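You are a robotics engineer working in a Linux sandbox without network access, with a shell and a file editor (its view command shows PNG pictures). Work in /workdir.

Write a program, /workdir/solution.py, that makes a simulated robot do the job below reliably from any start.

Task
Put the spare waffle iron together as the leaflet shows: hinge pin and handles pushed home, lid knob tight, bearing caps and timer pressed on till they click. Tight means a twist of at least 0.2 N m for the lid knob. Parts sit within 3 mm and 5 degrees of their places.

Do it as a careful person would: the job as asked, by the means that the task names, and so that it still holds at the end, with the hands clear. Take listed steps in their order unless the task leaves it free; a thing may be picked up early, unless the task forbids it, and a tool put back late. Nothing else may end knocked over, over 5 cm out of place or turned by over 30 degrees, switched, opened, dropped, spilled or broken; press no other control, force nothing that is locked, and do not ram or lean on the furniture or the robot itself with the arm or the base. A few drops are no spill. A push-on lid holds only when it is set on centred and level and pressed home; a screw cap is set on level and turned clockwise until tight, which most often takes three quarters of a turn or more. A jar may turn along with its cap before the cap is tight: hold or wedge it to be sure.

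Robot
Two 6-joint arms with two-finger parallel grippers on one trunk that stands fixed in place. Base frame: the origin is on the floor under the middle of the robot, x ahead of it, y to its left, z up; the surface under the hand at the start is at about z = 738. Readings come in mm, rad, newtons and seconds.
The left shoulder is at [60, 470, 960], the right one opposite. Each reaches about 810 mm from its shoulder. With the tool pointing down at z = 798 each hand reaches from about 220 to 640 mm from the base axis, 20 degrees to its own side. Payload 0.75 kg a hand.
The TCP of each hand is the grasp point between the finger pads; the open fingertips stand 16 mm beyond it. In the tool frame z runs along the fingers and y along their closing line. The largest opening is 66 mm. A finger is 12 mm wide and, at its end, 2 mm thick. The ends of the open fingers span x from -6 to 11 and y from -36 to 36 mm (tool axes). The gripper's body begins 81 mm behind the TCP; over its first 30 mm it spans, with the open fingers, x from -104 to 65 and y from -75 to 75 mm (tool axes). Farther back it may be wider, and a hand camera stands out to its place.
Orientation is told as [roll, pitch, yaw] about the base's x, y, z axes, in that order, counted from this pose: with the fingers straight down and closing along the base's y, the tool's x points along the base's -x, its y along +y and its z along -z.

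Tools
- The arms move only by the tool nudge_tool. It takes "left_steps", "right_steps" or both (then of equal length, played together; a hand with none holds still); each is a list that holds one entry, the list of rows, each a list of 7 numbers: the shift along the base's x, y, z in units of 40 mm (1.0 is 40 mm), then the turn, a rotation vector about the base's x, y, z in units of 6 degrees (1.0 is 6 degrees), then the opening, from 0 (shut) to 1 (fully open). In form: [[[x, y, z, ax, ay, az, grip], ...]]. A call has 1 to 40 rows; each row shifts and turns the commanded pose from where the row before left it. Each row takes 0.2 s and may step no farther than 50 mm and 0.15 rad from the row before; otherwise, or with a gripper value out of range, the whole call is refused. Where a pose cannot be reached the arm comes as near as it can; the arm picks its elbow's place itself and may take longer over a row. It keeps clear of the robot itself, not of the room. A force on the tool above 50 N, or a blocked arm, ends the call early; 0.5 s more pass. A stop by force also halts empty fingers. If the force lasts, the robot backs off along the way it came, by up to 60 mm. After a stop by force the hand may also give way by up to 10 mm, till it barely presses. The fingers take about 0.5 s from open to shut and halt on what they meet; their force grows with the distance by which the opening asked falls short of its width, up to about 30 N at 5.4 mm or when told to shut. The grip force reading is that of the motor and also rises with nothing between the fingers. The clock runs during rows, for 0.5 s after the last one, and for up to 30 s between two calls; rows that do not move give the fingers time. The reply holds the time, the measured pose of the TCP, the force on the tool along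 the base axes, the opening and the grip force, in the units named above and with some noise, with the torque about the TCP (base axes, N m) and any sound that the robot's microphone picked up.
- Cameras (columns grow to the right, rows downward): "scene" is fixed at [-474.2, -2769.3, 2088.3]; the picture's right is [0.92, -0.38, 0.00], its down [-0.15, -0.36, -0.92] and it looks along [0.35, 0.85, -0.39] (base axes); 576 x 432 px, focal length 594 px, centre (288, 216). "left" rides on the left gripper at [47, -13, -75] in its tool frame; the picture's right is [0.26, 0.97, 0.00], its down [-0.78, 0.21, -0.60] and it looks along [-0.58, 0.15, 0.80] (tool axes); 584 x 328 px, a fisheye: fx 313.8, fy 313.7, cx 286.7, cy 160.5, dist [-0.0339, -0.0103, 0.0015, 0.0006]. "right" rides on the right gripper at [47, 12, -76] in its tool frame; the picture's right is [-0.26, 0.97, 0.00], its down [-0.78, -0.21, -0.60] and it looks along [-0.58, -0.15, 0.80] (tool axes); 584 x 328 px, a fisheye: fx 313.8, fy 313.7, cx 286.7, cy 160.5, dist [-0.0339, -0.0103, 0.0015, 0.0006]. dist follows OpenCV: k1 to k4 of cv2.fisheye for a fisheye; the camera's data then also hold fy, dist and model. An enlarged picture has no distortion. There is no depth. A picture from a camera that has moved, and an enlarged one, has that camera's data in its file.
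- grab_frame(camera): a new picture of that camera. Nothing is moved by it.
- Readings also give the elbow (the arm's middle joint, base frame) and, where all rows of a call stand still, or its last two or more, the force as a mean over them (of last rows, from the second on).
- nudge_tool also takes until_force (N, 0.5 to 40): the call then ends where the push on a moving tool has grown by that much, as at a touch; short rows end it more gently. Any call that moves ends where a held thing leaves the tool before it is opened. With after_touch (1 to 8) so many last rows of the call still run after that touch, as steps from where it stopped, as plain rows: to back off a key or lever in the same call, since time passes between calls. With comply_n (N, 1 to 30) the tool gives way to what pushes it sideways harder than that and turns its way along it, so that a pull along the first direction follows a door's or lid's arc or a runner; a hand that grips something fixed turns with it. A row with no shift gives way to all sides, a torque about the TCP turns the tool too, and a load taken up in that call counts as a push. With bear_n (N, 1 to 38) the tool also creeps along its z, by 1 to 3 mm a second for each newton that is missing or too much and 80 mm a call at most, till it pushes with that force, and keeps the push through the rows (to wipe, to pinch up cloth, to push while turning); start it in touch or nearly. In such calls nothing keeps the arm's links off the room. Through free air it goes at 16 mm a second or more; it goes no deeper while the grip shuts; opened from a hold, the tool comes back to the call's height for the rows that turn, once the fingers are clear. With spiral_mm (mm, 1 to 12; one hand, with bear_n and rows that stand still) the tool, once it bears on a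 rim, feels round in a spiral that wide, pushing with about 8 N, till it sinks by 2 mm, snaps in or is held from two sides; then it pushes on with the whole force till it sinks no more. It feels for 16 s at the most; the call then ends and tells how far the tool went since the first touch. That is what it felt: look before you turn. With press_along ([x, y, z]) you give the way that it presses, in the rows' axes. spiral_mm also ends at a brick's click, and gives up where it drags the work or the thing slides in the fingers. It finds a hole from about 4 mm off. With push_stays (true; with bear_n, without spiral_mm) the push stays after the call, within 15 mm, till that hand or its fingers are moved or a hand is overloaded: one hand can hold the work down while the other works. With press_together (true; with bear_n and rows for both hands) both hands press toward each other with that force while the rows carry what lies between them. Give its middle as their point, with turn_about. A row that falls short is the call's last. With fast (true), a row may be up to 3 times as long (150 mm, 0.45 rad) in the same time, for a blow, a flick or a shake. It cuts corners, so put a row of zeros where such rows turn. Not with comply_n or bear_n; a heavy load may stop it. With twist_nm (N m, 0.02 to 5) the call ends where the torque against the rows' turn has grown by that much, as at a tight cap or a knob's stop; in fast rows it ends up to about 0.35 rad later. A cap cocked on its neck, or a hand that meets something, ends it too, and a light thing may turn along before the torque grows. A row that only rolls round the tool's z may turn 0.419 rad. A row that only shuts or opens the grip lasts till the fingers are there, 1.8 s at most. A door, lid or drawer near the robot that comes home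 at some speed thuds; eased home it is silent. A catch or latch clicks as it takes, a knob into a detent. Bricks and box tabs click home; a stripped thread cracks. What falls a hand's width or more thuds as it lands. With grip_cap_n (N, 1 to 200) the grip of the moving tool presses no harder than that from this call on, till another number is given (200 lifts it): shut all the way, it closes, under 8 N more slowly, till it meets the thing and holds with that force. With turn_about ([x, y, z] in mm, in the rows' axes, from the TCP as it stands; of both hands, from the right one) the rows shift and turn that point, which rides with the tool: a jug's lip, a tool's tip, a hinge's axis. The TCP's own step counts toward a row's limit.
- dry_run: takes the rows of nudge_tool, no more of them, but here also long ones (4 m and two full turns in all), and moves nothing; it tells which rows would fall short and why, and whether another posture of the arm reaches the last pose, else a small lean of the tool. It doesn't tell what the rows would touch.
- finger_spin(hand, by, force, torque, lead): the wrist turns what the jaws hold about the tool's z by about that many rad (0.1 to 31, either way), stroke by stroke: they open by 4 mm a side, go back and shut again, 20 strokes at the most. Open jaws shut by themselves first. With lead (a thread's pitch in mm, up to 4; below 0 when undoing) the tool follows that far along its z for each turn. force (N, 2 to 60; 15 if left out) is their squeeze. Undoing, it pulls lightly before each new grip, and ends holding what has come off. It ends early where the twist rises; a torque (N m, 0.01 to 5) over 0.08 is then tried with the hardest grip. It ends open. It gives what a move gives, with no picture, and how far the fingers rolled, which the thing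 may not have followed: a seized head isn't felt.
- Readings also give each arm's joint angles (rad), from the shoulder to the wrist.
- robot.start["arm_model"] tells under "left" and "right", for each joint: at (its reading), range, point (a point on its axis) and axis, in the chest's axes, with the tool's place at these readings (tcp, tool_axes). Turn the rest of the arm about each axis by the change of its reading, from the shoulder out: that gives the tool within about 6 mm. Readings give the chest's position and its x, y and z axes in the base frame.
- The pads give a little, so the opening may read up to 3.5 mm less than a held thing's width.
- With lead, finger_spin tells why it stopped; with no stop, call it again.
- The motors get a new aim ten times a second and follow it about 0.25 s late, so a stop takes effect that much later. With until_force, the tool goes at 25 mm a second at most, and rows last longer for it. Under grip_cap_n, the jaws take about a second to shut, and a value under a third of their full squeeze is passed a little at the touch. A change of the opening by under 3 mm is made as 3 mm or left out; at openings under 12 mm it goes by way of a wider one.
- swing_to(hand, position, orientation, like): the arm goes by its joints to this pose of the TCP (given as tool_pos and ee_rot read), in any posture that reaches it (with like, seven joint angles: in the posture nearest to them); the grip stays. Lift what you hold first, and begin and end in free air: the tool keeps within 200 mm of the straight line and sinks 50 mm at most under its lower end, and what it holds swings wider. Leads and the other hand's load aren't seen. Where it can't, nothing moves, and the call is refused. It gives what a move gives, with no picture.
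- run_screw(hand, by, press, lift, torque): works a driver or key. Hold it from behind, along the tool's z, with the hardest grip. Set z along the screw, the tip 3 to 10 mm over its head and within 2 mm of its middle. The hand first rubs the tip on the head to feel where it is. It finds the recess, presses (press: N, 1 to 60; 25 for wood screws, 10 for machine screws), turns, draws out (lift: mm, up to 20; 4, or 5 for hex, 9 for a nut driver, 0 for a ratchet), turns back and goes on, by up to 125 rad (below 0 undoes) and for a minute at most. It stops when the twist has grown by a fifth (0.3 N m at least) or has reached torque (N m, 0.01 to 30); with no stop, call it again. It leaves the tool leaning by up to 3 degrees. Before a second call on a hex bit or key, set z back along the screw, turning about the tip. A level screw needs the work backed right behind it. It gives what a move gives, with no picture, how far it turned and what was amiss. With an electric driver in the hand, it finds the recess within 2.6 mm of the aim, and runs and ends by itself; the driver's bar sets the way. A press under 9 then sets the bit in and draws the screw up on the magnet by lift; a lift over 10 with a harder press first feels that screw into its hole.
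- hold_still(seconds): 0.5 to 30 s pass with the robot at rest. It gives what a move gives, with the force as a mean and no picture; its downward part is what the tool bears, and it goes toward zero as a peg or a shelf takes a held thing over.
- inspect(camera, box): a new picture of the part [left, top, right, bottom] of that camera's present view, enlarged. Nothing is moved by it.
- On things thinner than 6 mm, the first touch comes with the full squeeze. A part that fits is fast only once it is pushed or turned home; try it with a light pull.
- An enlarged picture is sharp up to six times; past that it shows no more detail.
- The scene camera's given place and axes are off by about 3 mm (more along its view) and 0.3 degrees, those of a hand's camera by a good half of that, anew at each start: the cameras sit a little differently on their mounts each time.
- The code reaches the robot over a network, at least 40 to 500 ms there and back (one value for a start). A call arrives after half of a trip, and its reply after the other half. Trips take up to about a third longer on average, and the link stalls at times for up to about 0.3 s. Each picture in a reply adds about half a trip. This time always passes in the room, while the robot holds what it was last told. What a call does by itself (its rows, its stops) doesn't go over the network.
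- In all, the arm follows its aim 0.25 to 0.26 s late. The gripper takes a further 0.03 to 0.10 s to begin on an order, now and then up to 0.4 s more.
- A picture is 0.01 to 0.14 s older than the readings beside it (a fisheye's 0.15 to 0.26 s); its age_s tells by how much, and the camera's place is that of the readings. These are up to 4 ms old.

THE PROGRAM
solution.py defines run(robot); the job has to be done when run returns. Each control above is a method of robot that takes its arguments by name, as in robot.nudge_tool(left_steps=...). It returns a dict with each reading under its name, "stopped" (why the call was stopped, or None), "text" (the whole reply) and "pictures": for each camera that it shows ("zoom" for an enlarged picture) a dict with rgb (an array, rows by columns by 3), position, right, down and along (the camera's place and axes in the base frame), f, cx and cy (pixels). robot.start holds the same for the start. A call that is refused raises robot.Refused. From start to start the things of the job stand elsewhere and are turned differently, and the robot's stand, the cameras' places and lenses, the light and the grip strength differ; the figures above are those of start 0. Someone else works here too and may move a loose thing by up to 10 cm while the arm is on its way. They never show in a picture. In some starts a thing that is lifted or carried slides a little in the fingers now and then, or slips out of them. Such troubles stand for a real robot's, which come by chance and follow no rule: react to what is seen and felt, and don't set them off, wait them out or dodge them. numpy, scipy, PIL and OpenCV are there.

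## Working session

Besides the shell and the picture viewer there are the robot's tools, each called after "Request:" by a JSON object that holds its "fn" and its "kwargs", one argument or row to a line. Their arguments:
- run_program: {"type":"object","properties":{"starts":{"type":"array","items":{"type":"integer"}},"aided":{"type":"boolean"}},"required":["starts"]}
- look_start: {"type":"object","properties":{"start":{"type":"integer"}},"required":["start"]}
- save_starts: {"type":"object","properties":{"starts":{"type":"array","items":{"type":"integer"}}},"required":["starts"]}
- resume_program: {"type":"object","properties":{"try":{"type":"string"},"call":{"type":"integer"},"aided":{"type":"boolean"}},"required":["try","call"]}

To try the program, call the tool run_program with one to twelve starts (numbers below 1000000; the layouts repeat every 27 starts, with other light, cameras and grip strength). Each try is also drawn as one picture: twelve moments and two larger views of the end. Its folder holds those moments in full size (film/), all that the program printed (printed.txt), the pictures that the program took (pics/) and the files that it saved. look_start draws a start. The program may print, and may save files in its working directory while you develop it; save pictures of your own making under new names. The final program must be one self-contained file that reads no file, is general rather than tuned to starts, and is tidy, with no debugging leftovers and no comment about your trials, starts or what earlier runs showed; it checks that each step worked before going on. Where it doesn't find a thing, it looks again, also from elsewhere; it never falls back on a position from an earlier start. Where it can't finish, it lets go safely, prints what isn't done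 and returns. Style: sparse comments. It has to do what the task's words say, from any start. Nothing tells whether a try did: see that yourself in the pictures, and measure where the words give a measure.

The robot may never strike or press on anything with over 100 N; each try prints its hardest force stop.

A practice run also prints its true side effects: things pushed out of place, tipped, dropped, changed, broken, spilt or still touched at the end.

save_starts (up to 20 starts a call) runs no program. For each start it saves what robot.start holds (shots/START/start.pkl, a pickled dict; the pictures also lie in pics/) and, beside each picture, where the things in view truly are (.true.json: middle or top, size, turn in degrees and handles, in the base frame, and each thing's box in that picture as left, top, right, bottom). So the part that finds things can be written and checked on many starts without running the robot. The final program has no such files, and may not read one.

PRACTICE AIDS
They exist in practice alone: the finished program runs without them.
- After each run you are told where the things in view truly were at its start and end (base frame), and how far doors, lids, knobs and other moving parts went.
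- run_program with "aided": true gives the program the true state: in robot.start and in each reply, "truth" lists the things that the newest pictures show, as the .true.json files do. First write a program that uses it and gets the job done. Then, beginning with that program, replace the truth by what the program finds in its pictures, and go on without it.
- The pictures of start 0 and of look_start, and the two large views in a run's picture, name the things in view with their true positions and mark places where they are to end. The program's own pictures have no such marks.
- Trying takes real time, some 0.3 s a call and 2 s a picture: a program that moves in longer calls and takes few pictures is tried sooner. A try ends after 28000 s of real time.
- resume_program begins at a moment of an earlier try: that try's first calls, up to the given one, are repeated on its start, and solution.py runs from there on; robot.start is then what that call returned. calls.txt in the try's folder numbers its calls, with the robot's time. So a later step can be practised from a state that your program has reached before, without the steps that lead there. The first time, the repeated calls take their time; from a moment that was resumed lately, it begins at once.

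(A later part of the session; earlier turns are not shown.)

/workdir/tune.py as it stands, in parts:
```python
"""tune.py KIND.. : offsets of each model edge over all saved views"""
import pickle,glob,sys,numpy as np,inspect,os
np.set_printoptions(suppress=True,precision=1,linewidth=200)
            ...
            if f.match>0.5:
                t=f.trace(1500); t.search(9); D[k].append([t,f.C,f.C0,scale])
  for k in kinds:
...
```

```bash
cd /workdir; sed -i 's/t.search(9); D\[k\]/t.search(9); cam=t.view.cam; t.view=A(); t.view.cam=copy.copy(cam); t.view.cam.rgb=None; D[k]/; s/^import pickle,glob/import copy,pickle,glob/' tune.py; time python tune.py FRAME PAN HOUSING LID
```

```text
===== frame 98 views; trust 0.77
   line x [  -0. -105.    2.] move [ 0.   1.6 -2.3] sd [0.1 0.2] n1885 trust 0.69
   line z [-170.  -105.     9.5] move [ 0.8  0.  -0. ] sd [0.3 0.4] n58 trust 0.77
   line y [170.   0.   2.] move [-1.1 -0.   0.2] sd [0.2 0.3] n765 trust 0.73
   line y [170.   0.  17.] move [ 0.7  0.  -0.6] sd [0.2 0.2] n1164 trust 0.71
   line z [ 170.  -105.     9.5] move [ 0.3  0.8 -0. ] sd [0.3 0.3] n42 trust 0.79
   line x [  0. 105.  17.] move [-0.  -0.5  0.3] sd [0.2 0.3] n1851 trust 0.84
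   line y [-170.   -0.    2.] move [-0.1  0.   1.8] sd [0.1 0.3] n617 trust 0.82
   line y [-170.   -0.   17.] move [1.1 0.  0.4] sd [0.1 0.2] n1377 trust 0.82
   line z [-170.   105.     9.5] move [-0.9 -0.1  0. ] sd [0.5 0.3] n66 trust 0.83
   line x [  0.  -95.5  17. ] move [-0.   0.8  1.3] sd [0.1 0.2] n1031 trust 0.79
   line x [  0.  -95.5  20. ] move [ 0.   0.7 -1.5] sd [0.1 0.2] n1390 trust 0.76
   line y [105.5   0.   17. ] move [-2.3  0.  -2.1] sd [0.2 0.3] n382 trust 0.80
   line y [105.5   0.   20. ] move [-0.1 -0.   0.9] sd [0.2 0.2] n488 trust 0.80
   line x [-0.  95.5 20. ] move [-0.  -1.2  2. ] sd [0.3 0.3] n265 trust 0.75
   line y [-105.5   -0.    17. ] move [ 0.5 -0.  -1.1] sd [0.1 0.2] n957 trust 0.82
   line y [-105.5   -0.    20. ] move [-0.2  0.   1.2] sd [0.1 0.2] n1488 trust 0.72
   line x [ 0.  91.5 17. ] move [-0.   0.7  0.7] sd [0.4 0.4] n218 trust 0.79
   line x [ 0.  91.5 20. ] move [ 0.   0.  -1.7] sd [0.4 0.4] n207 trust 0.80
   line y [101.5  -0.   17. ] move [ 0.5 -0.  -0.2] sd [0.4 0.4] n120 trust 0.83
   line y [101.5  -0.   20. ] move [-0.8  0.  -2.1] sd [0.2 0.2] n370 trust 0.85
   line x [ -0.  -91.5  17. ] move [-0.  -0.9  0.5] sd [0.4 0.7] n25 trust 0.89
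   line y [-101.5    0.    17. ] move [1.3 0.  2.5] sd [0.2 0.5] n262 trust 0.82
   line y [-101.5    0.    20. ] move [-0.1  0.  -2.5] sd [0.1 0.2] n982 trust 0.72
   line x [-150.  -28.  104.] move [-0.   0.5  0.2] sd [0.1 0.2] n383 trust 0.77
   line z [-165.   -28.    60.5] move [ 0.3  0.4 -0. ] sd [0.1 0.1] n849 trust 0.85
   line y [-135.    0.   17.] move [-0.2 -0.   0.6] sd [0.1 0.3] n334 trust 0.84
   line z [-135.   -28.    60.5] move [ 0.2  0.8 -0. ] sd [0.1 0.1] n707 trust 0.79
   line x [-150.   28.  104.] move [0.  0.6 0.1] sd [0.2 0.2] n180 trust 0.76
   line z [-135.    28.    60.5] move [ 0.  -0.5  0. ] sd [0.1 0.2] n491 trust 0.88
   line y [-165.   -0.   17.] move [-0.7  0.   1.4] sd [0.1 0.3] n172 trust 0.76
   line x [-150.    11.   102.8] move [ 0.   1.8 -0.6] sd [0.3 0.3] n25 trust 0.60
   line y [-143.     0.   102.8] move [-0.3  0.   1.1] sd [0.3 0.2] n55 trust 0.84
   line y [-157.    -0.   102.8] move [-0.9 -0.   1. ] sd [0.2 0.2] n40 trust 0.86
   line x [-150.    12.2  104. ] move [ 0.   0.6 -0.1] sd [0.2 0.2] n35 trust 0.87
   line y [-141.8    0.   104. ] move [-1.4  0.  -0.1] sd [0.3 0.2] n62 trust 0.84
   line x [-150.   -12.2  104. ] move [0.  1.1 0.2] sd [0.2 0.5] n31 trust 0.70
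   line x [150. -28. 104.] move [ 0.   0.6 -0.5] sd [0.1 0.2] n181 trust 0.84
   line z [135.  -28.   60.5] move [ 1.9  0.4 -0. ] sd [0.4 0.2] n385 trust 0.87
   line y [165.   0.  17.] move [-0.5  0.  -1.9] sd [0.2 0.4] n230 trust 0.53
   line y [165.   0. 104.] move [ 0.1  0.  -0.8] sd [0.2 0.2] n408 trust 0.75
   line z [165.  -28.   60.5] move [-0.6  0.2  0. ] sd [0.2 0.4] n389 trust 0.87
   line x [150.  28. 104.] move [ 0.   0.3 -0.4] sd [0.2 0.3] n159 trust 0.82
   line z [165.   28.   60.5] move [-0.5  0.7  0. ] sd [0.2 0.2] n366 trust 0.67
   line y [135.  -0.  17.] move [-0.4  0.   0.2] sd [0.6 0.4] n119 trust 0.54
   line z [135.   28.   60.5] move [-0.1 -0.7  0. ] sd [0.2 0.4] n395 trust 0.88
   line y [157.    0.  102.8] move [1.3 0.  0.5] sd [0.2 0.2] n89 trust 0.87
   line y [143.   -0.  102.8] move [0.2 0.  0.9] sd [0.8 0.3] n41 trust 0.78
   line y [158.2   0.  104. ] move [ 0.1 -0.  -0.6] sd [0.2 0.2] n100 trust 0.87
   line x [150.  -12.2 104. ] move [ 0.   1.1 -1. ] sd [0.3 0.4] n32 trust 0.86
   line y [118.  -71.7  17.3] move [-0.   0.   0.9] sd [0.3 0.2] n183 trust 0.87
   line x [140.  -91.7  17.3] move [ 0.  -0.4  1.1] sd [0.3 0.1] n202 trust 0.79
   line y [162.  -71.7  17.3] move [0.5 0.  1.3] sd [0.2 0.2] n204 trust 0.84
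   line x [140.  -51.7  17.3] move [ 0.  -0.1  0.8] sd [0.4 0.1] n194 trust 0.89
===== drip pan 67 views; trust 0.78
   line y [-100.     0.    16.3] move [ 1.   0.  -0.4] sd [0.2 0.2] n784 trust 0.85
   line y [-98.    0.   16.3] move [-1.   0.  -0.4] sd [0.2 0.2] n807 trust 0.84
   line y [-100.    0.    0.] move [-1.1  0.   3.2] sd [0.3 0.5] n199 trust 0.75
   line y [-98.   0.   2.] move [-1.2 -0.   0.1] sd [0.5 0.4] n419 trust 0.63
   line x [ -0.  -90.   16.3] move [ 0.  1. -1.] sd [0.2 0.2] n797 trust 0.86
   line x [ -0.  -88.   16.3] move [-0. -1. -1.] sd [0.2 0.2] n818 trust 0.86
   line x [ -0. -90.   0.] move [0.  0.4 0.2] sd [0.3 0.4] n167 trust 0.87
   line x [ -0. -88.   2.] move [ 0.   0.9 -1. ] sd [0.2 0.3] n788 trust 0.75
   line x [  0. -90.  32.] move [ 0.   1.7 -1.2] sd [0.2 0.3] n167 trust 0.84
   line z [-22.  -90.   24.5] move [ 0.8 -0.5  0. ] sd [0.5 0.3] n96 trust 0.69
   line y [ 22.  -88.5  32. ] move [-1.2  0.  -1.9] sd [0.5 0.4] n32 trust 0.73
   line x [  0. -87.  17.] move [0.  0.9 1.1] sd [0.2 0.4] n189 trust 0.73
   line x [  0. -87.  32.] move [ 0.  -1.1 -1.1] sd [0.2 0.3] n171 trust 0.83
   line z [ 22.  -87.   24.5] move [2.1 1.3 0. ] sd [0.6 0.3] n78 trust 0.62
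   line y [-22.  -88.5  32. ] move [ 0.7 -0.  -0.3] sd [0.4 0.4] n42 trust 0.77
   line z [-22.  -87.   24.5] move [ 1.4 -0.2 -0. ] sd [0.2 0.3] n111 trust 0.62
   line y [100.    0.   16.3] move [ 0.7  0.  -0.8] sd [0.2 0.2] n911 trust 0.83
   line y [98.   0.  16.3] move [ 1.3  0.  -0.1] sd [0.2 0.2] n917 trust 0.70
   line y [100.   0.   0.] move [ 0.2  0.  -0.4] sd [0.2 0.5] n277 trust 0.69
   line y [98.  0.  2.] move [0.2 0.  1.1] sd [0.3 0.3] n325 trust 0.76
   line x [-0.  90.  16.3] move [-0.  -0.3 -0.7] sd [0.2 0.3] n456 trust 0.72
   line x [-0.  88.  16.3] move [0.  0.5 1.6] sd [0.2 0.3] n475 trust 0.79
   line x [-0. 90.  0.] move [-0.  -0.3 -0.5] sd [0.2 0.7] n131 trust 0.76
   line x [-0. 88.  2.] move [-0.  -0.2  1.7] sd [0.3 0.4] n251 trust 0.68
   line x [ 0. 87. 17.] move [ 0.   0.2 -0.6] sd [0.5 0.6] n42 trust 0.43
   line x [ 0. 87. 32.] move [-0.   0.4  0.9] sd [0.2 0.3] n198 trust 0.75
   line z [-22.   87.   24.5] move [-0.4  0.4  0. ] sd [0.5 0.3] n35 trust 0.76
   line y [22.  88.5 32. ] move [ 0.4  0.  -0.4] sd [0.3 0.3] n28 trust 0.80
   line x [ 0. 90. 17.] move [ 0.  -0.4 -0.8] sd [0.3 0.6] n54 trust 0.74
   line x [ 0. 90. 32.] move [ 0.   0.6 -0.4] sd [0.2 0.3] n175 trust 0.83
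   line z [-22.   90.   24.5] move [-0.2  0.5  0. ] sd [0.3 0.5] n27 trust 0.85
===== housing 123 views; trust 0.73
   ring y [95.  0.  0.] move [-0.1 -0.   2.6] sd [0.1 0.1] n2379 trust 0.81
   line z [95.  95.  14.5] move [1.5 1.8 0. ] sd [0.5 0.5] n37 trust 0.45
   line x [-131.  -11.   26.] move [ 0.  -0.3 -0.4] sd [0.1 0.2] n465 trust 0.85
   line x [-131.   11.   26.] move [ 0.   0.2 -0.6] sd [0.1 0.2] n531 trust 0.85
   line y [-168.     0.    15.4] move [-0.4  0.  -0.8] sd [0.2 0.3] n101 trust 0.88
   line y [-168.    0.   26.] move [-0.5  0.   0.1] sd [0.1 0.2] n179 trust 0.79
   line x [137. -11.  26.] move [ 0.  -0.4  0.5] sd [0.1 0.2] n1135 trust 0.87
   line y [180.   -0.   15.4] move [-1.2  0.  -0.8] sd [0.2 0.4] n48 trust 0.39
   line y [180.  -0.  26.] move [ 0.2  0.  -1.5] sd [0.2 0.2] n317 trust 0.35
   line z [180.  -11.   20.7] move [-1.1 -0.3  0. ] sd [0.2 0.2] n147 trust 0.38
   line x [137.   11.   15.4] move [-0.  -0.4  0.1] sd [0.3 0.7] n27 trust 0.65
   line x [137.  11.  26.] move [-0.  -0.3  0.6] sd [0.1 0.2] n960 trust 0.80
   line z [180.   11.   20.7] move [ 2.2 -2.4  0. ] sd [0.3 0.2] n98 trust 0.60
   line x [215.   -7.3  16. ] move [ 0.   0.5 -1.2] sd [0.1 0.3] n548 trust 0.86
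   line x [215.   -7.3  26. ] move [ 0.   0.  -0.8] sd [0.1 0.2] n672 trust 0.84
   line y [250.  -0.  16.] move [-1.9  0.  -1.3] sd [0.3 0.4] n50 trust 0.87
   line x [215.    7.3  26. ] move [ 0.  -0.4 -0.6] sd [0.1 0.3] n664 trust 0.85
   line z [250.    7.3  21. ] move [-0.4 -0.7 -0. ] sd [0.5 0.2] n35 trust 0.86
   line y [-107.  -21.   49.] move [-1.1 -0.   0.4] sd [0.3 0.2] n64 trust 0.70
   line y [-125.  -21.   31.] move [-0.3 -0.  -1.4] sd [0.3 0.2] n60 trust 0.75
   ring x [-116.   -26.    44.6] move [ 0.   0.7 -0.1] sd [0.1 0.1] n267 trust 0.69
   ring x [-116.  -16.   49.] move [ 0.  -0.5  0. ] sd [0.1 0.1] n356 trust 0.73
   ring x [-116.   -16.    44.6] move [ 0.  -0.7 -0.1] sd [0.1 0.1] n311 trust 0.65
   line x [-106.5  -26.    14. ] move [-0.   1.3  2.2] sd [0.3 0.5] n109 trust 0.72
   line x [-106.5  -26.    24. ] move [ 0.  -0.3  1.3] sd [0.1 0.2] n206 trust 0.65
   line z [-120.  -26.   19.] move [-1.6 -0.1  0. ] sd [0.2 0.2] n54 trust 0.66
   line x [-106.5  -16.    14. ] move [-0.  -0.8  0.8] sd [0.1 0.6] n104 trust 0.65
   line x [-106.5  -16.    24. ] move [0.  0.1 0.9] sd [0.1 0.2] n231 trust 0.63
   line y [-120.  -21.   14.] move [-1.   0.   3.4] sd [0.3 0.3] n32 trust 0.75
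   line y [-120.  -21.   24.] move [-1.2  0.   0.2] sd [0.2 0.2] n81 trust 0.45
   line z [-120.  -16.   19.] move [-1.4 -0.5  0. ] sd [0.2 0.2] n35 trust 0.66
   line y [-107.   21.   49.] move [ 0.1  0.  -0.5] sd [0.3 0.2] n55 trust 0.69
   line y [-107.   21.   31.] move [-0.2  0.   0.8] sd [0.3 0.1] n79 trust 0.73
   line y [-125.   21.   31.] move [ 0.2  0.  -0.8] sd [0.2 0.2] n56 trust 0.88
   line x [-106.5   16.    14. ] move [-0.   0.7  1.4] sd [0.1 0.5] n104 trust 0.76
   line x [-106.5   16.    24. ] move [-0.   0.1  1. ] sd [0.1 0.2] n255 trust 0.63
   line z [-120.   16.   19.] move [-2.   0.7  0. ] sd [0.3 0.2] n52 trust 0.68
   line x [-106.5   26.    24. ] move [-0.  -0.4  1.5] sd [0.2 0.2] n165 trust 0.70
   line y [-120.   21.   24.] move [-0.2  0.  -0.9] sd [0.2 0.2] n80 trust 0.50
===== lid 61 views; trust 0.74
   ring y [95.  0.  0.] move [-1.   0.  -0.4] sd [0.1 0.1] n1295 trust 0.65
   ring y [84.   0.  34.4] move [0.4 0.  0.4] sd [0.1 0.1] n4729 trust 0.57
   line x [ 57.8 -11.3  46. ] move [ 0.  -0.4  0.4] sd [0.1 0.2] n261 trust 0.81
   line z [ 40.5 -11.3  40.5] move [ 0.4 -0.7  0. ] sd [0.4 0.1] n73 trust 0.77
   line z [ 75.  -11.3  40.5] move [ 0.3 -0.9  0. ] sd [0.1 0.5] n71 trust 0.86
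   line z [75.  11.3 40.5] move [1.3 0.1 0. ] sd [0.3 0.3] n43 trust 0.88
   line z [250.   -7.1  22. ] move [-0.   0.7  0. ] sd [0.3 0.8] n33 trust 0.86
   line y [-125.   -0.   19.] move [ 0.6  0.  -0. ] sd [0.3 0.3] n166 trust 0.80
   line y [-107.   -0.   19.] move [-3.1 -0.   0.9] sd [0.4 0.3] n244 trust 0.88
   ring x [-116.  -15.   19.] move [ 0.  -0.7 -0.4] sd [0.1 0.1] n329 trust 0.80
   ring x [-116.   -15.    14.6] move [-0.   0.6  0.2] sd [0.1 0.1] n391 trust 0.75
   ring x [-116.   15.   19.] move [-0.   0.3 -0.5] sd [0.2 0.2] n270 trust 0.80
   ring x [-116.    15.    14.6] move [ 0.   0.4 -0.5] sd [0.2 0.4] n51 trust 0.88
   line x [-101.  -15.    8.] move [-0.   1.7  0.5] sd [0.3 0.4] n104 trust 0.50
   line x [-101.  -15.   18.] move [ 0.  -0.1  1.7] sd [0.2 0.2] n152 trust 0.88
   line z [-108.  -15.   13.] move [ 0.4  1.2 -0. ] sd [0.4 0.2] n80 trust 0.43
   line x [-101.   15.   18.] move [0.  0.2 1.5] sd [0.2 0.2] n152 trust 0.89
   line y [-108.   -0.   18.] move [-2.4  0.   1.6] sd [0.1 0.1] n385 trust 0.85
   line z [-108.   15.   13.] move [-1.3  0.8  0. ] sd [0.3 0.4] n31 trust 0.62
real	1m7.752s
user	1m23.397s
sys	0m1.741s
```

```bash
cd /workdir; ls; wc -l src/*; ls runs | tail -5
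```

```text
__pycache__
alltruth.txt
bundle.py
calib.py
crop.py
dims1.pkl
errm.py
errm2.py
exp1.py
exp10.py
exp11.py
exp12.py
exp2.py
exp3.py
exp4.py
exp5.py
exp6.py
exp7.py
exp8.py
exp9.py
fing.py
kin.py
lg.sh
m2.py
meas.py
mk.sh
mont.py
pics
plot.py
pmodels.py
replay.py
res.py
runs
shots
showlog.py
solution.py
src
start0
sub.py
tmp
topview.py
tune.py
vv.py
   214 src/a_core.py
   182 src/b_shape.py
   113 src/c_edge.py
   166 src/d_parts.py
    29 src/dev_kin.py
   117 src/dev_log.py
    82 src/dev_min.py
   162 src/e_belief.py
   204 src/f_arm.py
   140 src/g_find.py
   256 src/h_world.py
   273 src/i_hands.py
   196 src/j_table.py
   311 src/k_job.py
  2445 total
022_start24
023_start24
024_start24
025_start24
tmp
```

```bash
cd /workdir; cat src/k_job.py
```

```text
# ---------------------------------------------------------------- putting it together

class Seat:
    """Where a part belongs on its base, which way and how deep it goes in, and the push that this may take."""

    def __init__(self, base, local, depth, push, way=-EZ, mouth=(0, 0, 0), short=0.0):
        self.base, self.local, self.depth, self.push, self.short = base, local, depth, push, short
        self.local_way, self.mouth = way, vec(*mouth)

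    def way(self):
        return self.base.pose()[:3, :3] @ self.local_way

    def pose(self, out=0.0):
        return shifted(self.base.pose() @ self.local, -out * self.way())

    def spot(self):
        return apply(self.pose(self.depth), self.mouth)


class Job(Workplace):
    def plan(self, part, seat, arms, grips):
        places = [(0, T) for T in alike(part.kind, seat.pose(seat.short))]
        return self.choose(arms, part, grips, places, -(seat.depth + 25) * seat.way())

    def relay(self, part, seat, arms, grips):
        """Lays a part down where a hand can take it straight to its seat."""
        yaw, was = yaw_of(inv(self.axes) @ seat.pose()), part.local
        rests = [flat(0, 0, 0, yaw + a * DEG) for a in ((0, -25, 25, -50, 50) if part.kind.turns else (0,))]
        rate = lambda T: abs(np.linalg.norm((T[:3, 3] - shoulder(arms[0].hand))[:2]) - 450) / 100 + np.linalg.norm(
            T[:3, 3] - was[:3, 3]) / 400
        places = sorted(((rate(T) - min(spare, 20) / 40, T) for spare, T in self.spots(part, rests, 25)),
                        key=lambda p: p[0])
        good = []
        for cost, T in places[:600:15]:
            part.local = T
            plan = self.plan(part, seat, arms, grips)
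            part.local = was
            if plan is not None:
                good += [(cost + plan[0], B) for B in alike(part.kind, T)[::1 if part.kind.turns else 4]]
        self.shift_to(part, self.arms, good, every_grip(part.kind) + askew_grips(part.kind))

    def fetch(self, part, seat, arms, grips=None):
        grips = grips or every_grip(part.kind)
        plan = self.plan(part, seat, arms, grips)
        if plan is None or plan[0] > 2.5:
            self.relay(part, seat, arms, grips)
            plan = self.plan(part, seat, arms, grips)
        if plan is None:
            raise Trouble(f"no way to bring the {part.kind.name} to its seat")
        _, arm, grip, place = plan
        seat.local = inv(seat.base.pose()) @ shifted(place, seat.short * seat.way())
        self.take(arm, part, grip)
        return arm

    def watch(self, arm, spot):
        """Brings the free hand to where its camera shows the spot at which the other one works."""
        eye = self.other(arm)
        around_spot = spot + 14 * np.vstack([np.eye(3), -np.eye(3)])
        screens = [(hand_shape(arm.width), inv(arm.pose()))] + [
            (p.shape, inv(p.pose())) for p in self.parts if p is not arm.held]
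        for distances in ((230, 290), (360, 440), (540,)):
            rated = []
            for far in distances:
                for k, T in enumerate(self.viewpoints(eye, spot, far, (32, 22, 45))[:40:2]):
                    at = (T @ eye.eye.local)[:3, 3]
                    hidden = np.any([s.hides(apply(B, around_spot + 12 * unit(at - spot)), apply(B, at))
                                     for s, B in screens], axis=0)
                    rated.append((hidden.mean() + 0.02 * k + far / 600, T))
            if self.go_to_any(eye, [T for _, T in sorted(rated, key=lambda r: r[0])]):
                return True
        return False

    def study(self, arm, seat, eyes, sway=0.5):
        """Measures the held part against its base."""
        part = arm.held
        if arm.width < arm.hold.width - 6:
            raise Trouble(f"the {part.kind.name} slipped out")
        self.doubt_hold(arm, sway * arm.hold.sway)
        for eye in eyes:
            if eye is arm and part.kind not in SMALL:
                view = self.picture(eye)
            else:
                view = self.picture(eye, (seat.spot() + part.centre()) / 2, 2.2 * part.shape.size + 80)
            for p in [part] + [p for p in self.parts if p.fitted][::-1]:
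                self.measure(view, p)

    def line_up(self, arm, seat):
        at = lambda out: seat.pose(seat.depth + out) @ inv(arm.held.local)
        self.make_way(arm, at(28))
        eyes = [arm, self.other(arm)] if self.watch(arm, seat.spot()) else [arm]
        self.study(arm, seat, eyes, 1.0)
        self.glide(arm, at(9), 5)
        self.settle(arm, lambda: at(7), 1.0, 3)
        self.study(arm, seat, eyes)
        self.glide(arm, at(4), 3)
        return eyes

    def insert(self, arm, seat, eyes):
        part = arm.held
        goal = lambda: seat.pose(seat.short) @ inv(part.local)
        arm.touching = seat.base
        left = self.advance(arm, goal, seat.way(), seat.push + 4, seat.push * (not seat.short), step=3.0)
        self.study(arm, seat, eyes, 2.0)
        return left

    def push_braced(self, arm, seat):
        """Pushes the held part in sideways while the other hand holds the frame against it."""
        part, brace, way = arm.held, self.other(arm), seat.way()
        grip = self.hold_post(brace)
        self.frame.loosen(lying(self.frame.local, 1.5, 0.7))
        self.study(arm, seat, [arm])
        goal = lambda: seat.pose() @ inv(part.local)
        self.settle(arm, lambda: shifted(goal(), -(seat.depth + 3) * way))
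        arm.touching = seat.base
        anchor, home, clicks = brace.q.copy(), brace.pose()[:3, 3], self.clicks
        drift = lambda: (brace.pose()[:3, 3] - home) * (1, 1, 0)
        left = lambda: (goal()[:3, 3] + drift() - arm.pose()[:3, 3]) @ way
        force, extra = 0.0, np.zeros(3)
        for _ in range(45):
            before = left()
            lead = 2.0 if force > 3 or before > seat.depth - 4 else 5.0
            path = self.line(arm, arm.pose(), shifted(goal(), (lead - before) * way + drift()), 2.0)
            path += [path[-1]] * 2
            wanted = {arm: force * way, brace: -force * way - 10 * EZ + extra}
            free = self.send({a: a.rows(p, np.linspace(a.pushing, wanted[a], len(p) + 1)[1:]) + a.still(1)
                              for a, p in ((arm, path), (brace, [anchor] * len(path)))})
            for a in self.arms:
                a.pushing = wanted[a]
            self.advanced(arm, goal, way, force)
            self.advanced(brace, lambda: pose(home, brace.pose(anchor)[:3, :3]), way, -force)
            if not free or self.clicks > clicks or force >= seat.push:
                break
            if np.linalg.norm(drift()) > 4:
                extra -= 1.0 * unit(drift())
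            if before - left() < 0.35 * lead:
                force = min(seat.push, force + 1.5 + 0.15 * force)
        self.relax(arm, brace)
        self.frame.local = shifted(self.frame.local, drift())
        self.frame.loosen(lying(self.frame.local, 3, 1.5))
        self.draw_back(brace, grip.opening)
        self.measure_all(self.picture(brace), self.frame)
        self.study(arm, seat, [arm], 2)
        self.report(part, seat)

    def install(self, part, seat, arms, grips=None):
        arm = self.fetch(part, seat, arms, grips)
        eyes = self.line_up(arm, seat)
        if seat.local_way[2]:
            self.insert(arm, seat, eyes)
        else:
            self.push_braced(arm, seat)
            self.watch(arm, seat.pose()[:3, 3])
        self.finish_part(arm, seat, eyes)

    def finish_part(self, arm, seat, eyes):
        part = arm.held
        self.let_go(arm, seat.base, inv(seat.base.pose()) @ part.pose(), spread(5, 2, 2, 2, 2, 2))
        part.fitted = True
        for eye in eyes:
            self.measure_all(self.picture(eye, part.centre(), 2.2 * part.shape.size + 80), part, 200)
        self.report(part, seat)

    def report(self, part, seat):
        pass

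    def nearest_loose(self, kind, point):
        return min((p for p in self.of_kind(kind) if not p.fitted), key=lambda p: np.linalg.norm(p.centre() - point))

    def fit_pan(self):
        self.install(self.of_kind(PAN)[0], Seat(self.frame, flat(0, 0, 18), 5, 2), [self.right])

    def fit_block(self, x):
        seat = Seat(self.frame, flat(x, 0, 92), 12, 8)
        self.install(self.nearest_loose(BLOCK, seat.spot()), seat, self.arms[::-1])

    def carry_together(self, goal, step):
        """Moves the housing, which both hands hold, straight to a pose."""
        part, right = self.housing, self.right
        now = part.pose()
        far, turned = gap(now, goal)
        n = int(max(far, 300 * turned) / step) + 1
        paths = {arm: [arm.joints(blend(now, goal, (k + 1) / n) @ inv(now) @ arm.pose(), 0.0) for k in range(n)]
                 for arm in self.arms}
        if any(q is None for path in paths.values() for q in path):
            raise Trouble("the hands do not reach with the housing")
        pivot, tang = (apply(inv(now) @ arm.pose(), PAD) for arm in self.arms)
        free = self.send({arm: arm.rows(path) + arm.still(2) for arm, path in paths.items()})
        for arm in self.arms:
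            if free and arm.touching is None:
                arm.learn()
        turn = np.cross(unit(tang - pivot), unit(apply(inv(part.pose()) @ right.pose(), PAD) - pivot))
        part.local = part.local @ pose(pivot) @ pose(R=rot(turn)) @ pose(-pivot)
        return free

    def study_housing(self, seat, much=1.0):
        part = self.housing
        if any(arm.width < arm.hold.width - 6 for arm in self.arms):
            raise Trouble("the housing slipped out")
        part.loosen(seen_from(pose((-116, 0, 40)), spread(0.8, 0.5, 0.8, 1.0, 0.3, 0.3) * much ** 2))
        for arm in self.arms:
            self.measure_all(self.picture(arm), part, 330)

    def fit_housing(self):
        part, seat = self.housing, Seat(self.frame, flat(0, 0, 106), 12, 3)
        over = lambda: seat.pose(52)
        poses = [shifted(part.pose(), 156 * EZ), over(), seat.pose()]
        for arm, grips, share in ((self.left, grips_at((-116, 0, 40), EY, 52, play=7), 0.65),
                                  (self.right, grips_at((232, 0, 22), EY, 14.6, play=10), 0.35)):
            arm.hold = self.handiest(arm, part, grips, poses)
            self.reach_for(arm, part, arm.hold)
        for arm in self.arms:
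            arm.grip = 0.0
        self.send({arm: arm.still(5) for arm in self.arms})
        part.put(self.left, inv(self.left.pose()) @ part.pose(), spread(1, 1, 0.5, 1, 0.3, 0.5))
        for arm, share in zip(self.arms, (0.65, 0.35)):
            arm.held, arm.borne, arm.borne_at, arm.touching = part, share * HOUSING.weight, PAD, None
        self.carry_together(shifted(part.pose(), 25 * EZ), 5)
        self.study_housing(seat, 2)
        self.carry_together(poses[0], 10)
        self.carry_together(over(), 12)
        for out in (24, 17, 15):
            self.study_housing(seat)
            self.report(part, seat)
            self.carry_together(seat.pose(out), 4)
        for arm in self.arms:
            arm.touching = self.frame
        for out in (12, 9, 6, 3, 0, -2):
            self.report(part, seat)
            self.carry_together(seat.pose(out), 2)
        self.study_housing(seat)
        self.report(part, seat)
        for arm in self.arms:
            arm.borne, arm.held = 0.0, None
            self.relax(arm)
            arm.grip = arm.hold.opening / 66
        self.send({arm: arm.still(4) for arm in self.arms})
        part.put(self.frame, seat.local, spread(2, 2, 2, 2, 1, 1))
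        part.fitted = True
        for arm in self.arms:
            self.draw_back(arm, arm.hold.opening)
        for arm in self.arms:
            self.measure_all(self.picture(arm), part, 330)
        self.report(part, seat)

    def fit_cap(self, x):
        seat = Seat(self.frame, flat(x, 0, 104), 28, 30)
        self.install(self.nearest_loose(CAP, seat.spot()), seat, self.arms[::-1])

    def fit_handle(self, base, z):
        seat = Seat(base, flat(217, 0, z), 70, 33, -EX, (-37, 0, 10))
        grips = [g for g in every_grip(HANDLE) if g.T[0, 0] > 0]
        self.install(self.nearest_loose(HANDLE, seat.spot()), seat, [self.right], grips)

    def fit_eared(self):
        self.install(self.of_kind(EARED)[0], Seat(self.housing, flat(0, 0, 4), 22, 1, short=5), self.arms)

    def fit_bossed(self):
        self.install(self.of_kind(BOSSED)[0], Seat(self.housing, flat(0, 0, 23.7), 6, 2), self.arms)

    def play(self, arm, poses, push=None):
        path = [arm.joints(T, 0.0) for T in poses]
        if any(q is None for q in path):
            raise Trouble(f"the {arm.hand} hand does not reach")
        self.get_in_step(arm)
        arm.pushing = np.zeros(3) if push is None else push
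        return self.send({arm: arm.rows(path, [arm.pushing] * len(path)) + arm.still(1)})

    def fit_lid(self):
        lid = self.lid
        x, y = apply(inv(self.housing.pose()), self.of_kind(BOSSED)[0].pose()[:3, 3])[:2]
        seat = Seat(self.housing, flat(x, y, 26, y / 116), 29, 2, mouth=(-116, 0, -8), short=23)
        arm = self.fetch(lid, seat, [self.right], [g for g in every_grip(LID) if g.T[0, 0] > 0])
        eyes = self.line_up(arm, seat)
        self.insert(arm, seat, eyes)
        self.report(lid, seat)
        self.play(arm, [seat.pose(23 - 0.25 * k) @ flat(0, 0, 0, 2.5 * DEG * np.sin(k * np.pi / 4)) @ inv(lid.local)
                        for k in range(1, 37)])
        self.study(arm, seat, eyes, 2.0)
        self.report(lid, seat)
        seat.local, seat.short, seat.depth = flat(0, 0, 26), 0, 15
        self.insert(arm, seat, eyes)
        self.finish_part(arm, seat, eyes)

    def pin_seat(self):
        return Seat(self.housing, flat(-116, -11, 30), 60, 25, EY, (0, 45, 10))

    def fit_pin(self):
        seat = self.pin_seat()
        grips = [g for g in every_grip(PIN) if g.T[1, 0] < 0]
        arm = self.fetch(self.of_kind(PIN)[0], seat, [self.right], grips)
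        self.line_up(arm, seat)

    def fit_knob(self):
        grips = [g for g in every_grip(KNOB) if g.T[2, 2] < -0.999]
        self.install(self.of_kind(KNOB)[0], Seat(self.lid, flat(0, 0, 45), 10, 3), [self.right], grips)

    def fit_timer(self):
        self.install(self.of_kind(TIMER)[0], Seat(self.lid, flat(57.75, 0, 36), 10, 30), [self.right])

    def steps(self):
        return [(self.fit_pan,), (self.fit_block, -150), (self.fit_block, 150), (self.fit_housing,),
                (self.fit_cap, -150), (self.fit_cap, 150), (self.fit_handle, self.housing, 11), (self.fit_eared,),
                (self.fit_bossed,), (self.fit_lid,), (self.fit_pin,), (self.fit_knob,), (self.fit_timer,),
                (self.fit_handle, self.lid, 12)]

    def assemble(self):
        self.frame.fitted = True
        for step, *how in self.steps():
            step(*how)
```

```bash
cd /workdir; cat src/i_hands.py
```

```text
# ---------------------------------------------------------------- taking hold and putting down

PAD, TIP = vec(3, 0, 9), vec(3.4, 0, 16)
STRENGTH = 11.5
SMALL = (BLOCK, CAP, HANDLE, PIN, KNOB, TIMER)


class Grip:
    """A pose of the tool in a part's axes; slant: the part turns so far as the fingers shut."""

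    def __init__(self, point, closing, approach, width, cost, play=8.0, slant=0.0, sway=1.0):
        R = np.array([np.cross(closing, approach), closing, approach]).T
        self.shut = pose(point - R @ PAD, R)
        self.T = pose(point - rz(slant) @ R @ PAD, rz(slant) @ R)
        self.width, self.cost, self.slant, self.sway = width, cost, slant, sway
        self.opening = min(66.0, width + 2 * play)


def grips_at(point, closing, width, cost=0.0, lean=50, **how):
    closing = unit(closing)
    return [Grip(vec(*point), k * closing, rot(closing * a) @ -EZ, width, cost, **how)
            for a in np.arange(-lean, min(lean + 1, 180), 10) * DEG for k in BOTH]


def around(step):
    return [vec(np.cos(a), np.sin(a), 0) for a in np.arange(0, 360, step) * DEG]


def every_grip(kind):
    if kind is PAN:
        return [g for k in BOTH for g in
                grips_at((0, k * 88.5, 24), EY, 3) + grips_at((k * 99, 0, 11.5), EX, 2, 0.3)
                + grips_at((k * 99, 25, 11.5), EX, 2, 0.6) + grips_at((k * 99, -25, 11.5), EX, 2, 0.6)]
    if kind is HOUSING:
        return [g for u in around(15) if u[0] > 0.6 and abs(u[1]) > 0.3
                for g in grips_at(92.2 * u + 15 * EZ, u, 5.5, 0.5 * abs(u[1]), 20, sway=4)]
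    if kind is EARED:
        return [g for u in around(10) if abs(u[0]) > 0.3 for g in grips_at(84 * u + 26 * EZ, u, 6, play=6, sway=1.5)]
    if kind is BOSSED:
        return [g for u in around(15)[:12] for g in grips_at((0, 0, 26), u, 22, play=10)]
    if kind is LID:
        return grips_at((48, 0, 43), EY, 22.6, lean=30)
    if kind is BLOCK:
        return grips_at((0, 0, 27), EY, 38, lean=180) + grips_at((0, 0, 23), EX, 24, 0.25, 180)
    if kind is CAP:
        return grips_at((0, 0, 22), EY, 49, lean=180, play=7) + grips_at((0, 0, 33), EX, 31, 0.8, 180)
    if kind is PIN:
        return grips_at((0, -32, 11), EX, 20, lean=180)
    if kind is KNOB:
        return [g for u in around(30)[:6] for g in grips_at((0, 0, 14), u, 30, lean=180)]
    if kind is TIMER:
        return grips_at((0, 0, 13), EY, 36, lean=180) + grips_at((0, 0, 13), EX, 48, 0.3, 180, play=7)
    return grips_at((10, 0, 11), EY, 24, lean=180)


def askew_grips(kind):
    """Rough grips on a long part that is too far off to be met squarely."""
    if kind not in (HANDLE, PIN):
        return []
    point, closing, width = ((0, 0, 11), EY, 24) if kind is HANDLE else ((0, -30, 11), EX, 20)
    return [g for slant in (-48, -35, -20, 20, 35, 48)
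            for g in grips_at(point, closing, width, 0.5 + abs(slant) / 40, play=21, slant=slant * DEG, sway=4)]


def alike(kind, T):
    """All poses in which a part looks as at T."""
    turns = kind.turns or 24
    return [T @ flat(0, 0, 0, 2 * np.pi * k / turns) for k in range(turns)]


def seen_from(T, cov):
    """A covariance given at the pose T of a body's axes, in the body's own axes."""
    return adjoint(T) @ cov @ adjoint(T).T


def lying(local, shift, turn):
    return seen_from(pose(R=local[:3, :3].T), spread(shift, shift, 0.15, 0.05, 0.05, turn))


class Hands(Rig):
    def effort(self, arm, q, weight):
        return weight_torques(arm.hand, q)[1] + torques(arm.hand, q, -EZ * weight)[1]

    def stance(self, arm, T, weight=0.0):
        """How awkward a pose of the tool is; infinite if it is out of reach."""
        q = arm.joints(T) if T[2, 2] < -0.1 else None
        if q is None:
            return np.inf
        return (0.7 * np.arccos(max(-1.0, min(1.0, -T[2, 2]))) + 0.2 * abs(q[3]) + 0.08 * abs(q[5])
                + 1.5 * max(0, 0.95 - q[2]) + 2 * max(0, 0.55 - q[4])
                + 2 * max(0, self.effort(arm, q, weight) - STRENGTH))

    def choose(self, arms, part, grips, places, way=45 * EZ):
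        """The handiest (cost, arm, grip, place) to bring a part to one of the (cost, pose) places, or None."""
        rooms, best = {}, (np.inf,)

        def free(arm, grip, at, without=None):
            if (arm, without) not in rooms:
                rooms[arm, without] = Room(self, arm, False, without)
            return rooms[arm, without].clearance(arm.joints(at), grip.opening) > 1.0

        picks = []
        for arm in arms:
            for grip in grips:
                T = part.pose() @ grip.T
                cost = grip.cost + self.stance(arm, T)
                if cost < np.inf and arm.joints(T @ pose(-55 * EZ)) is not None:
                    picks.append((cost, arm, grip))
        for first, arm, grip in sorted(picks, key=lambda p: p[0]):
            if first >= best[0] or not free(arm, grip, part.pose() @ grip.T):
                continue
            ends = []
            for extra, place in places:
                if first + extra < best[0]:
                    T = place @ grip.shut
                    cost = first + extra + max(self.stance(arm, B, part.kind.weight) for B in (T, shifted(T, way)))
                    ends.append((cost, place))
            for cost, place in sorted(ends, key=lambda e: e[0])[:6]:
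                if cost < best[0] and free(arm, grip, place @ grip.shut, part):
                    best = cost, arm, grip, place
        return best if len(best) > 1 else None

    def make_way(self, arm, T):
        """Brings the tool to T, with the other arm out of the way if need be."""
        try:
            if Room(self, arm).from_partner(arm.joints(T)) < 30:
                raise Trouble("the other hand is there")
            self.travel(arm, T)
        except Trouble:
            self.rest(self.other(arm))
            self.travel(arm, T)

    def rest(self, arm):
        T = pose((280, 480 * SIDE[arm.hand], 1030), DOWN)
        if arm.touching is None and gap(arm.pose(), T)[0] > 40:
            self.travel(arm, T)

    def sight(self, arm, part):
        """Measures a part that is about to be taken, and what lies around it."""
        part.loosen(lying(part.local, 2.5, 2.5))
        if not self.measure_all(self.picture(arm), first=part)[part]:
            raise Trouble(f"the {part.kind.name} is not where it was")

    def reach_for(self, arm, part, grip):
        at = lambda back: part.pose() @ grip.T @ pose(-back * EZ)
        self.make_way(arm, at(55))
        self.sight(arm, part)
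        arm.grip = grip.opening / 66
        self.glide(arm, at(30), 6)
        self.settle(arm, lambda: at(26), 1.5, 3)
        self.glide(arm, at(5), 6)
        arm.touching = part
        self.advance(arm, lambda: at(0), at(0)[:3, 2], 4.0, near=1.0)

    def grasp(self, arm, part, grip):
        self.set_grip(arm, 0)
        if not -5 < arm.width - grip.width < 4:
            self.draw_back(arm, grip.opening)
            raise Trouble(f"the fingers missed the {part.kind.name}")
        off = inv(part.pose() @ grip.T @ pose(PAD)) @ arm.pose() @ pose(PAD)
        off = pose(off[:3, 3] * (1, 0, 1), ry(rotvec(off[:3, :3])[1]))
        part.put(arm, pose(PAD) @ inv(grip.shut @ pose(PAD) @ off), np.zeros((6, 6)))
        arm.held, arm.hold = part, grip
        self.doubt_hold(arm, grip.sway)

    def doubt_hold(self, arm, much):
        part = arm.held
        part.loosen(seen_from(inv(part.local) @ pose(PAD), spread(0.8, 0.25, 0.8, 0.8, 1.5, 0.6) * much ** 2))

    def lift(self, arm, height=30):
        """Lifts what the hand holds; if it is too far off for the shoulder, slides it nearer first."""
        part = arm.held
        inward = unit((shoulder(arm.hand) - arm.pose()[:3, 3]) * (1, 1, 0))
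        for _ in range(8):
            if self.effort(arm, arm.q, part.kind.weight) < STRENGTH:
                break
            self.glide(arm, shifted(arm.pose(), 15 * inward), 5)
        arm.borne, arm.borne_at, arm.touching = part.kind.weight, apply(part.local, part.kind.centre), None
        self.glide(arm, self.raised(arm, arm.q, height), 6)

    def check_hold(self, arm, view, much=1.0):
        part = arm.held
        if arm.width < arm.hold.width - 6:
            raise Trouble(f"the {part.kind.name} slipped out")
        self.doubt_hold(arm, much)
        return self.measure(view, part)

    def take(self, arm, part, grip):
        self.reach_for(arm, part, grip)
        self.grasp(arm, part, grip)
        self.lift(arm)
        self.check_hold(arm, self.picture(arm), grip.sway)

    def advance(self, arm, goal, way, most, firm=0.0, near=0.5, step=4.0):
        """Moves along way till goal() is near and holds against firm newtons, or pushing with most is in vain.

        Returns how far off the goal still is.
        """
        off = lambda: goal()[:3, 3] - arm.pose()[:3, 3]
        force, was, trim, clicks, soft = 0.0, 0.0, np.zeros(3), self.clicks, arm.softness(way)
        for _ in range(45):
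            before = off() @ way
            if before < near and (was >= firm or before < -4):
                break
            lead = np.clip(before + 0.3, 0.5, 2.0 if force > 1.5 else step)
            path = self.line(arm, arm.pose(), shifted(goal(), (lead - before) * way + trim), 2.0)
            if path is None:
                break
            path += [path[-1]] * int(abs(force - was) / 3)
            push = np.outer(np.linspace(was, force, len(path) + 1)[1:], way)
            if not self.send({arm: arm.rows(path, push) + arm.still(1)}):
                self.get_in_step(arm)
                was = 0.0
                break
            was, gain = force, before - off() @ way
            self.advanced(arm, goal, way, force)
            aside = off() - (off() @ way) * way
            trim = 0.85 * trim + 0.6 * unit(aside) * max(0, np.linalg.norm(aside) - 0.4)
            trim *= min(1, 2.5 / (np.linalg.norm(trim) + 1e-9))
            stalled = gain < 0.35 * lead
            if self.clicks > clicks or stalled and force >= most:
                break
            if stalled or off() @ way < near:
                force = min(most, force + min(2.0, 2.5 / soft) + 0.35 * force)
            else:
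                force = max(0, force - max(0, gain - lead) / soft)
        arm.pushing, arm.eased = was * way, arm.joints(shifted(goal(), -(off() @ way) * way), 0.0)
        return off() @ way

    def advanced(self, arm, goal, way, force):
        pass

    def relax(self, *arms):
        """Stops pushing, and stays where the tool is."""
        count = 1 + int(max(np.linalg.norm(arm.pushing) for arm in arms) / 4)
        fading, plans = np.linspace(1, 0, count + 1)[1:], {}
        for arm in arms:
            arm.side[1:3] = 0
            arm.last = arm.q if arm.eased is None else (arm.q + arm.eased) / 2
            plans[arm] = arm.rows([arm.last] * count, np.outer(fading, arm.pushing)) + arm.still(1)
            arm.pushing = np.zeros(3)
        self.send(plans)

    def let_go(self, arm, base, local, cov):
        part = arm.held
        arm.borne = 0.0
        self.relax(arm)
        part.put(base, local, cov)
        arm.held = None
        self.draw_back(arm, arm.hold.opening)

    def draw_back(self, arm, opening):
        self.set_grip(arm, opening)
        self.glide(arm, arm.pose() @ pose(-30 * EZ), 5)
        arm.touching, arm.grip = None, 1.0
        self.glide(arm, arm.pose() @ pose(-25 * EZ), 8)

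    def set_down(self, arm, local):
        """Puts the held part on the table and measures where it lies."""
        part = arm.held
        at = lambda up: shifted(self.table.pose() @ local, up * EZ) @ inv(part.local)
        self.make_way(arm, at(30))
        self.check_hold(arm, self.picture(arm), 1.5)
        self.glide(arm, at(8), 6)
        arm.touching = self.table
        self.advance(arm, lambda: at(0), -EZ, 6.0, 2.0)
        lies = inv(self.table.pose()) @ part.pose() @ inv(local)
        local = flat(*lies[:2, 3], 0, yaw_of(lies)) @ local
        local[:2, 3] = part.pose()[:2, 3]
        self.let_go(arm, self.table, local, lying(local, 2.0, 2.0))
        self.sight(arm, part)
```

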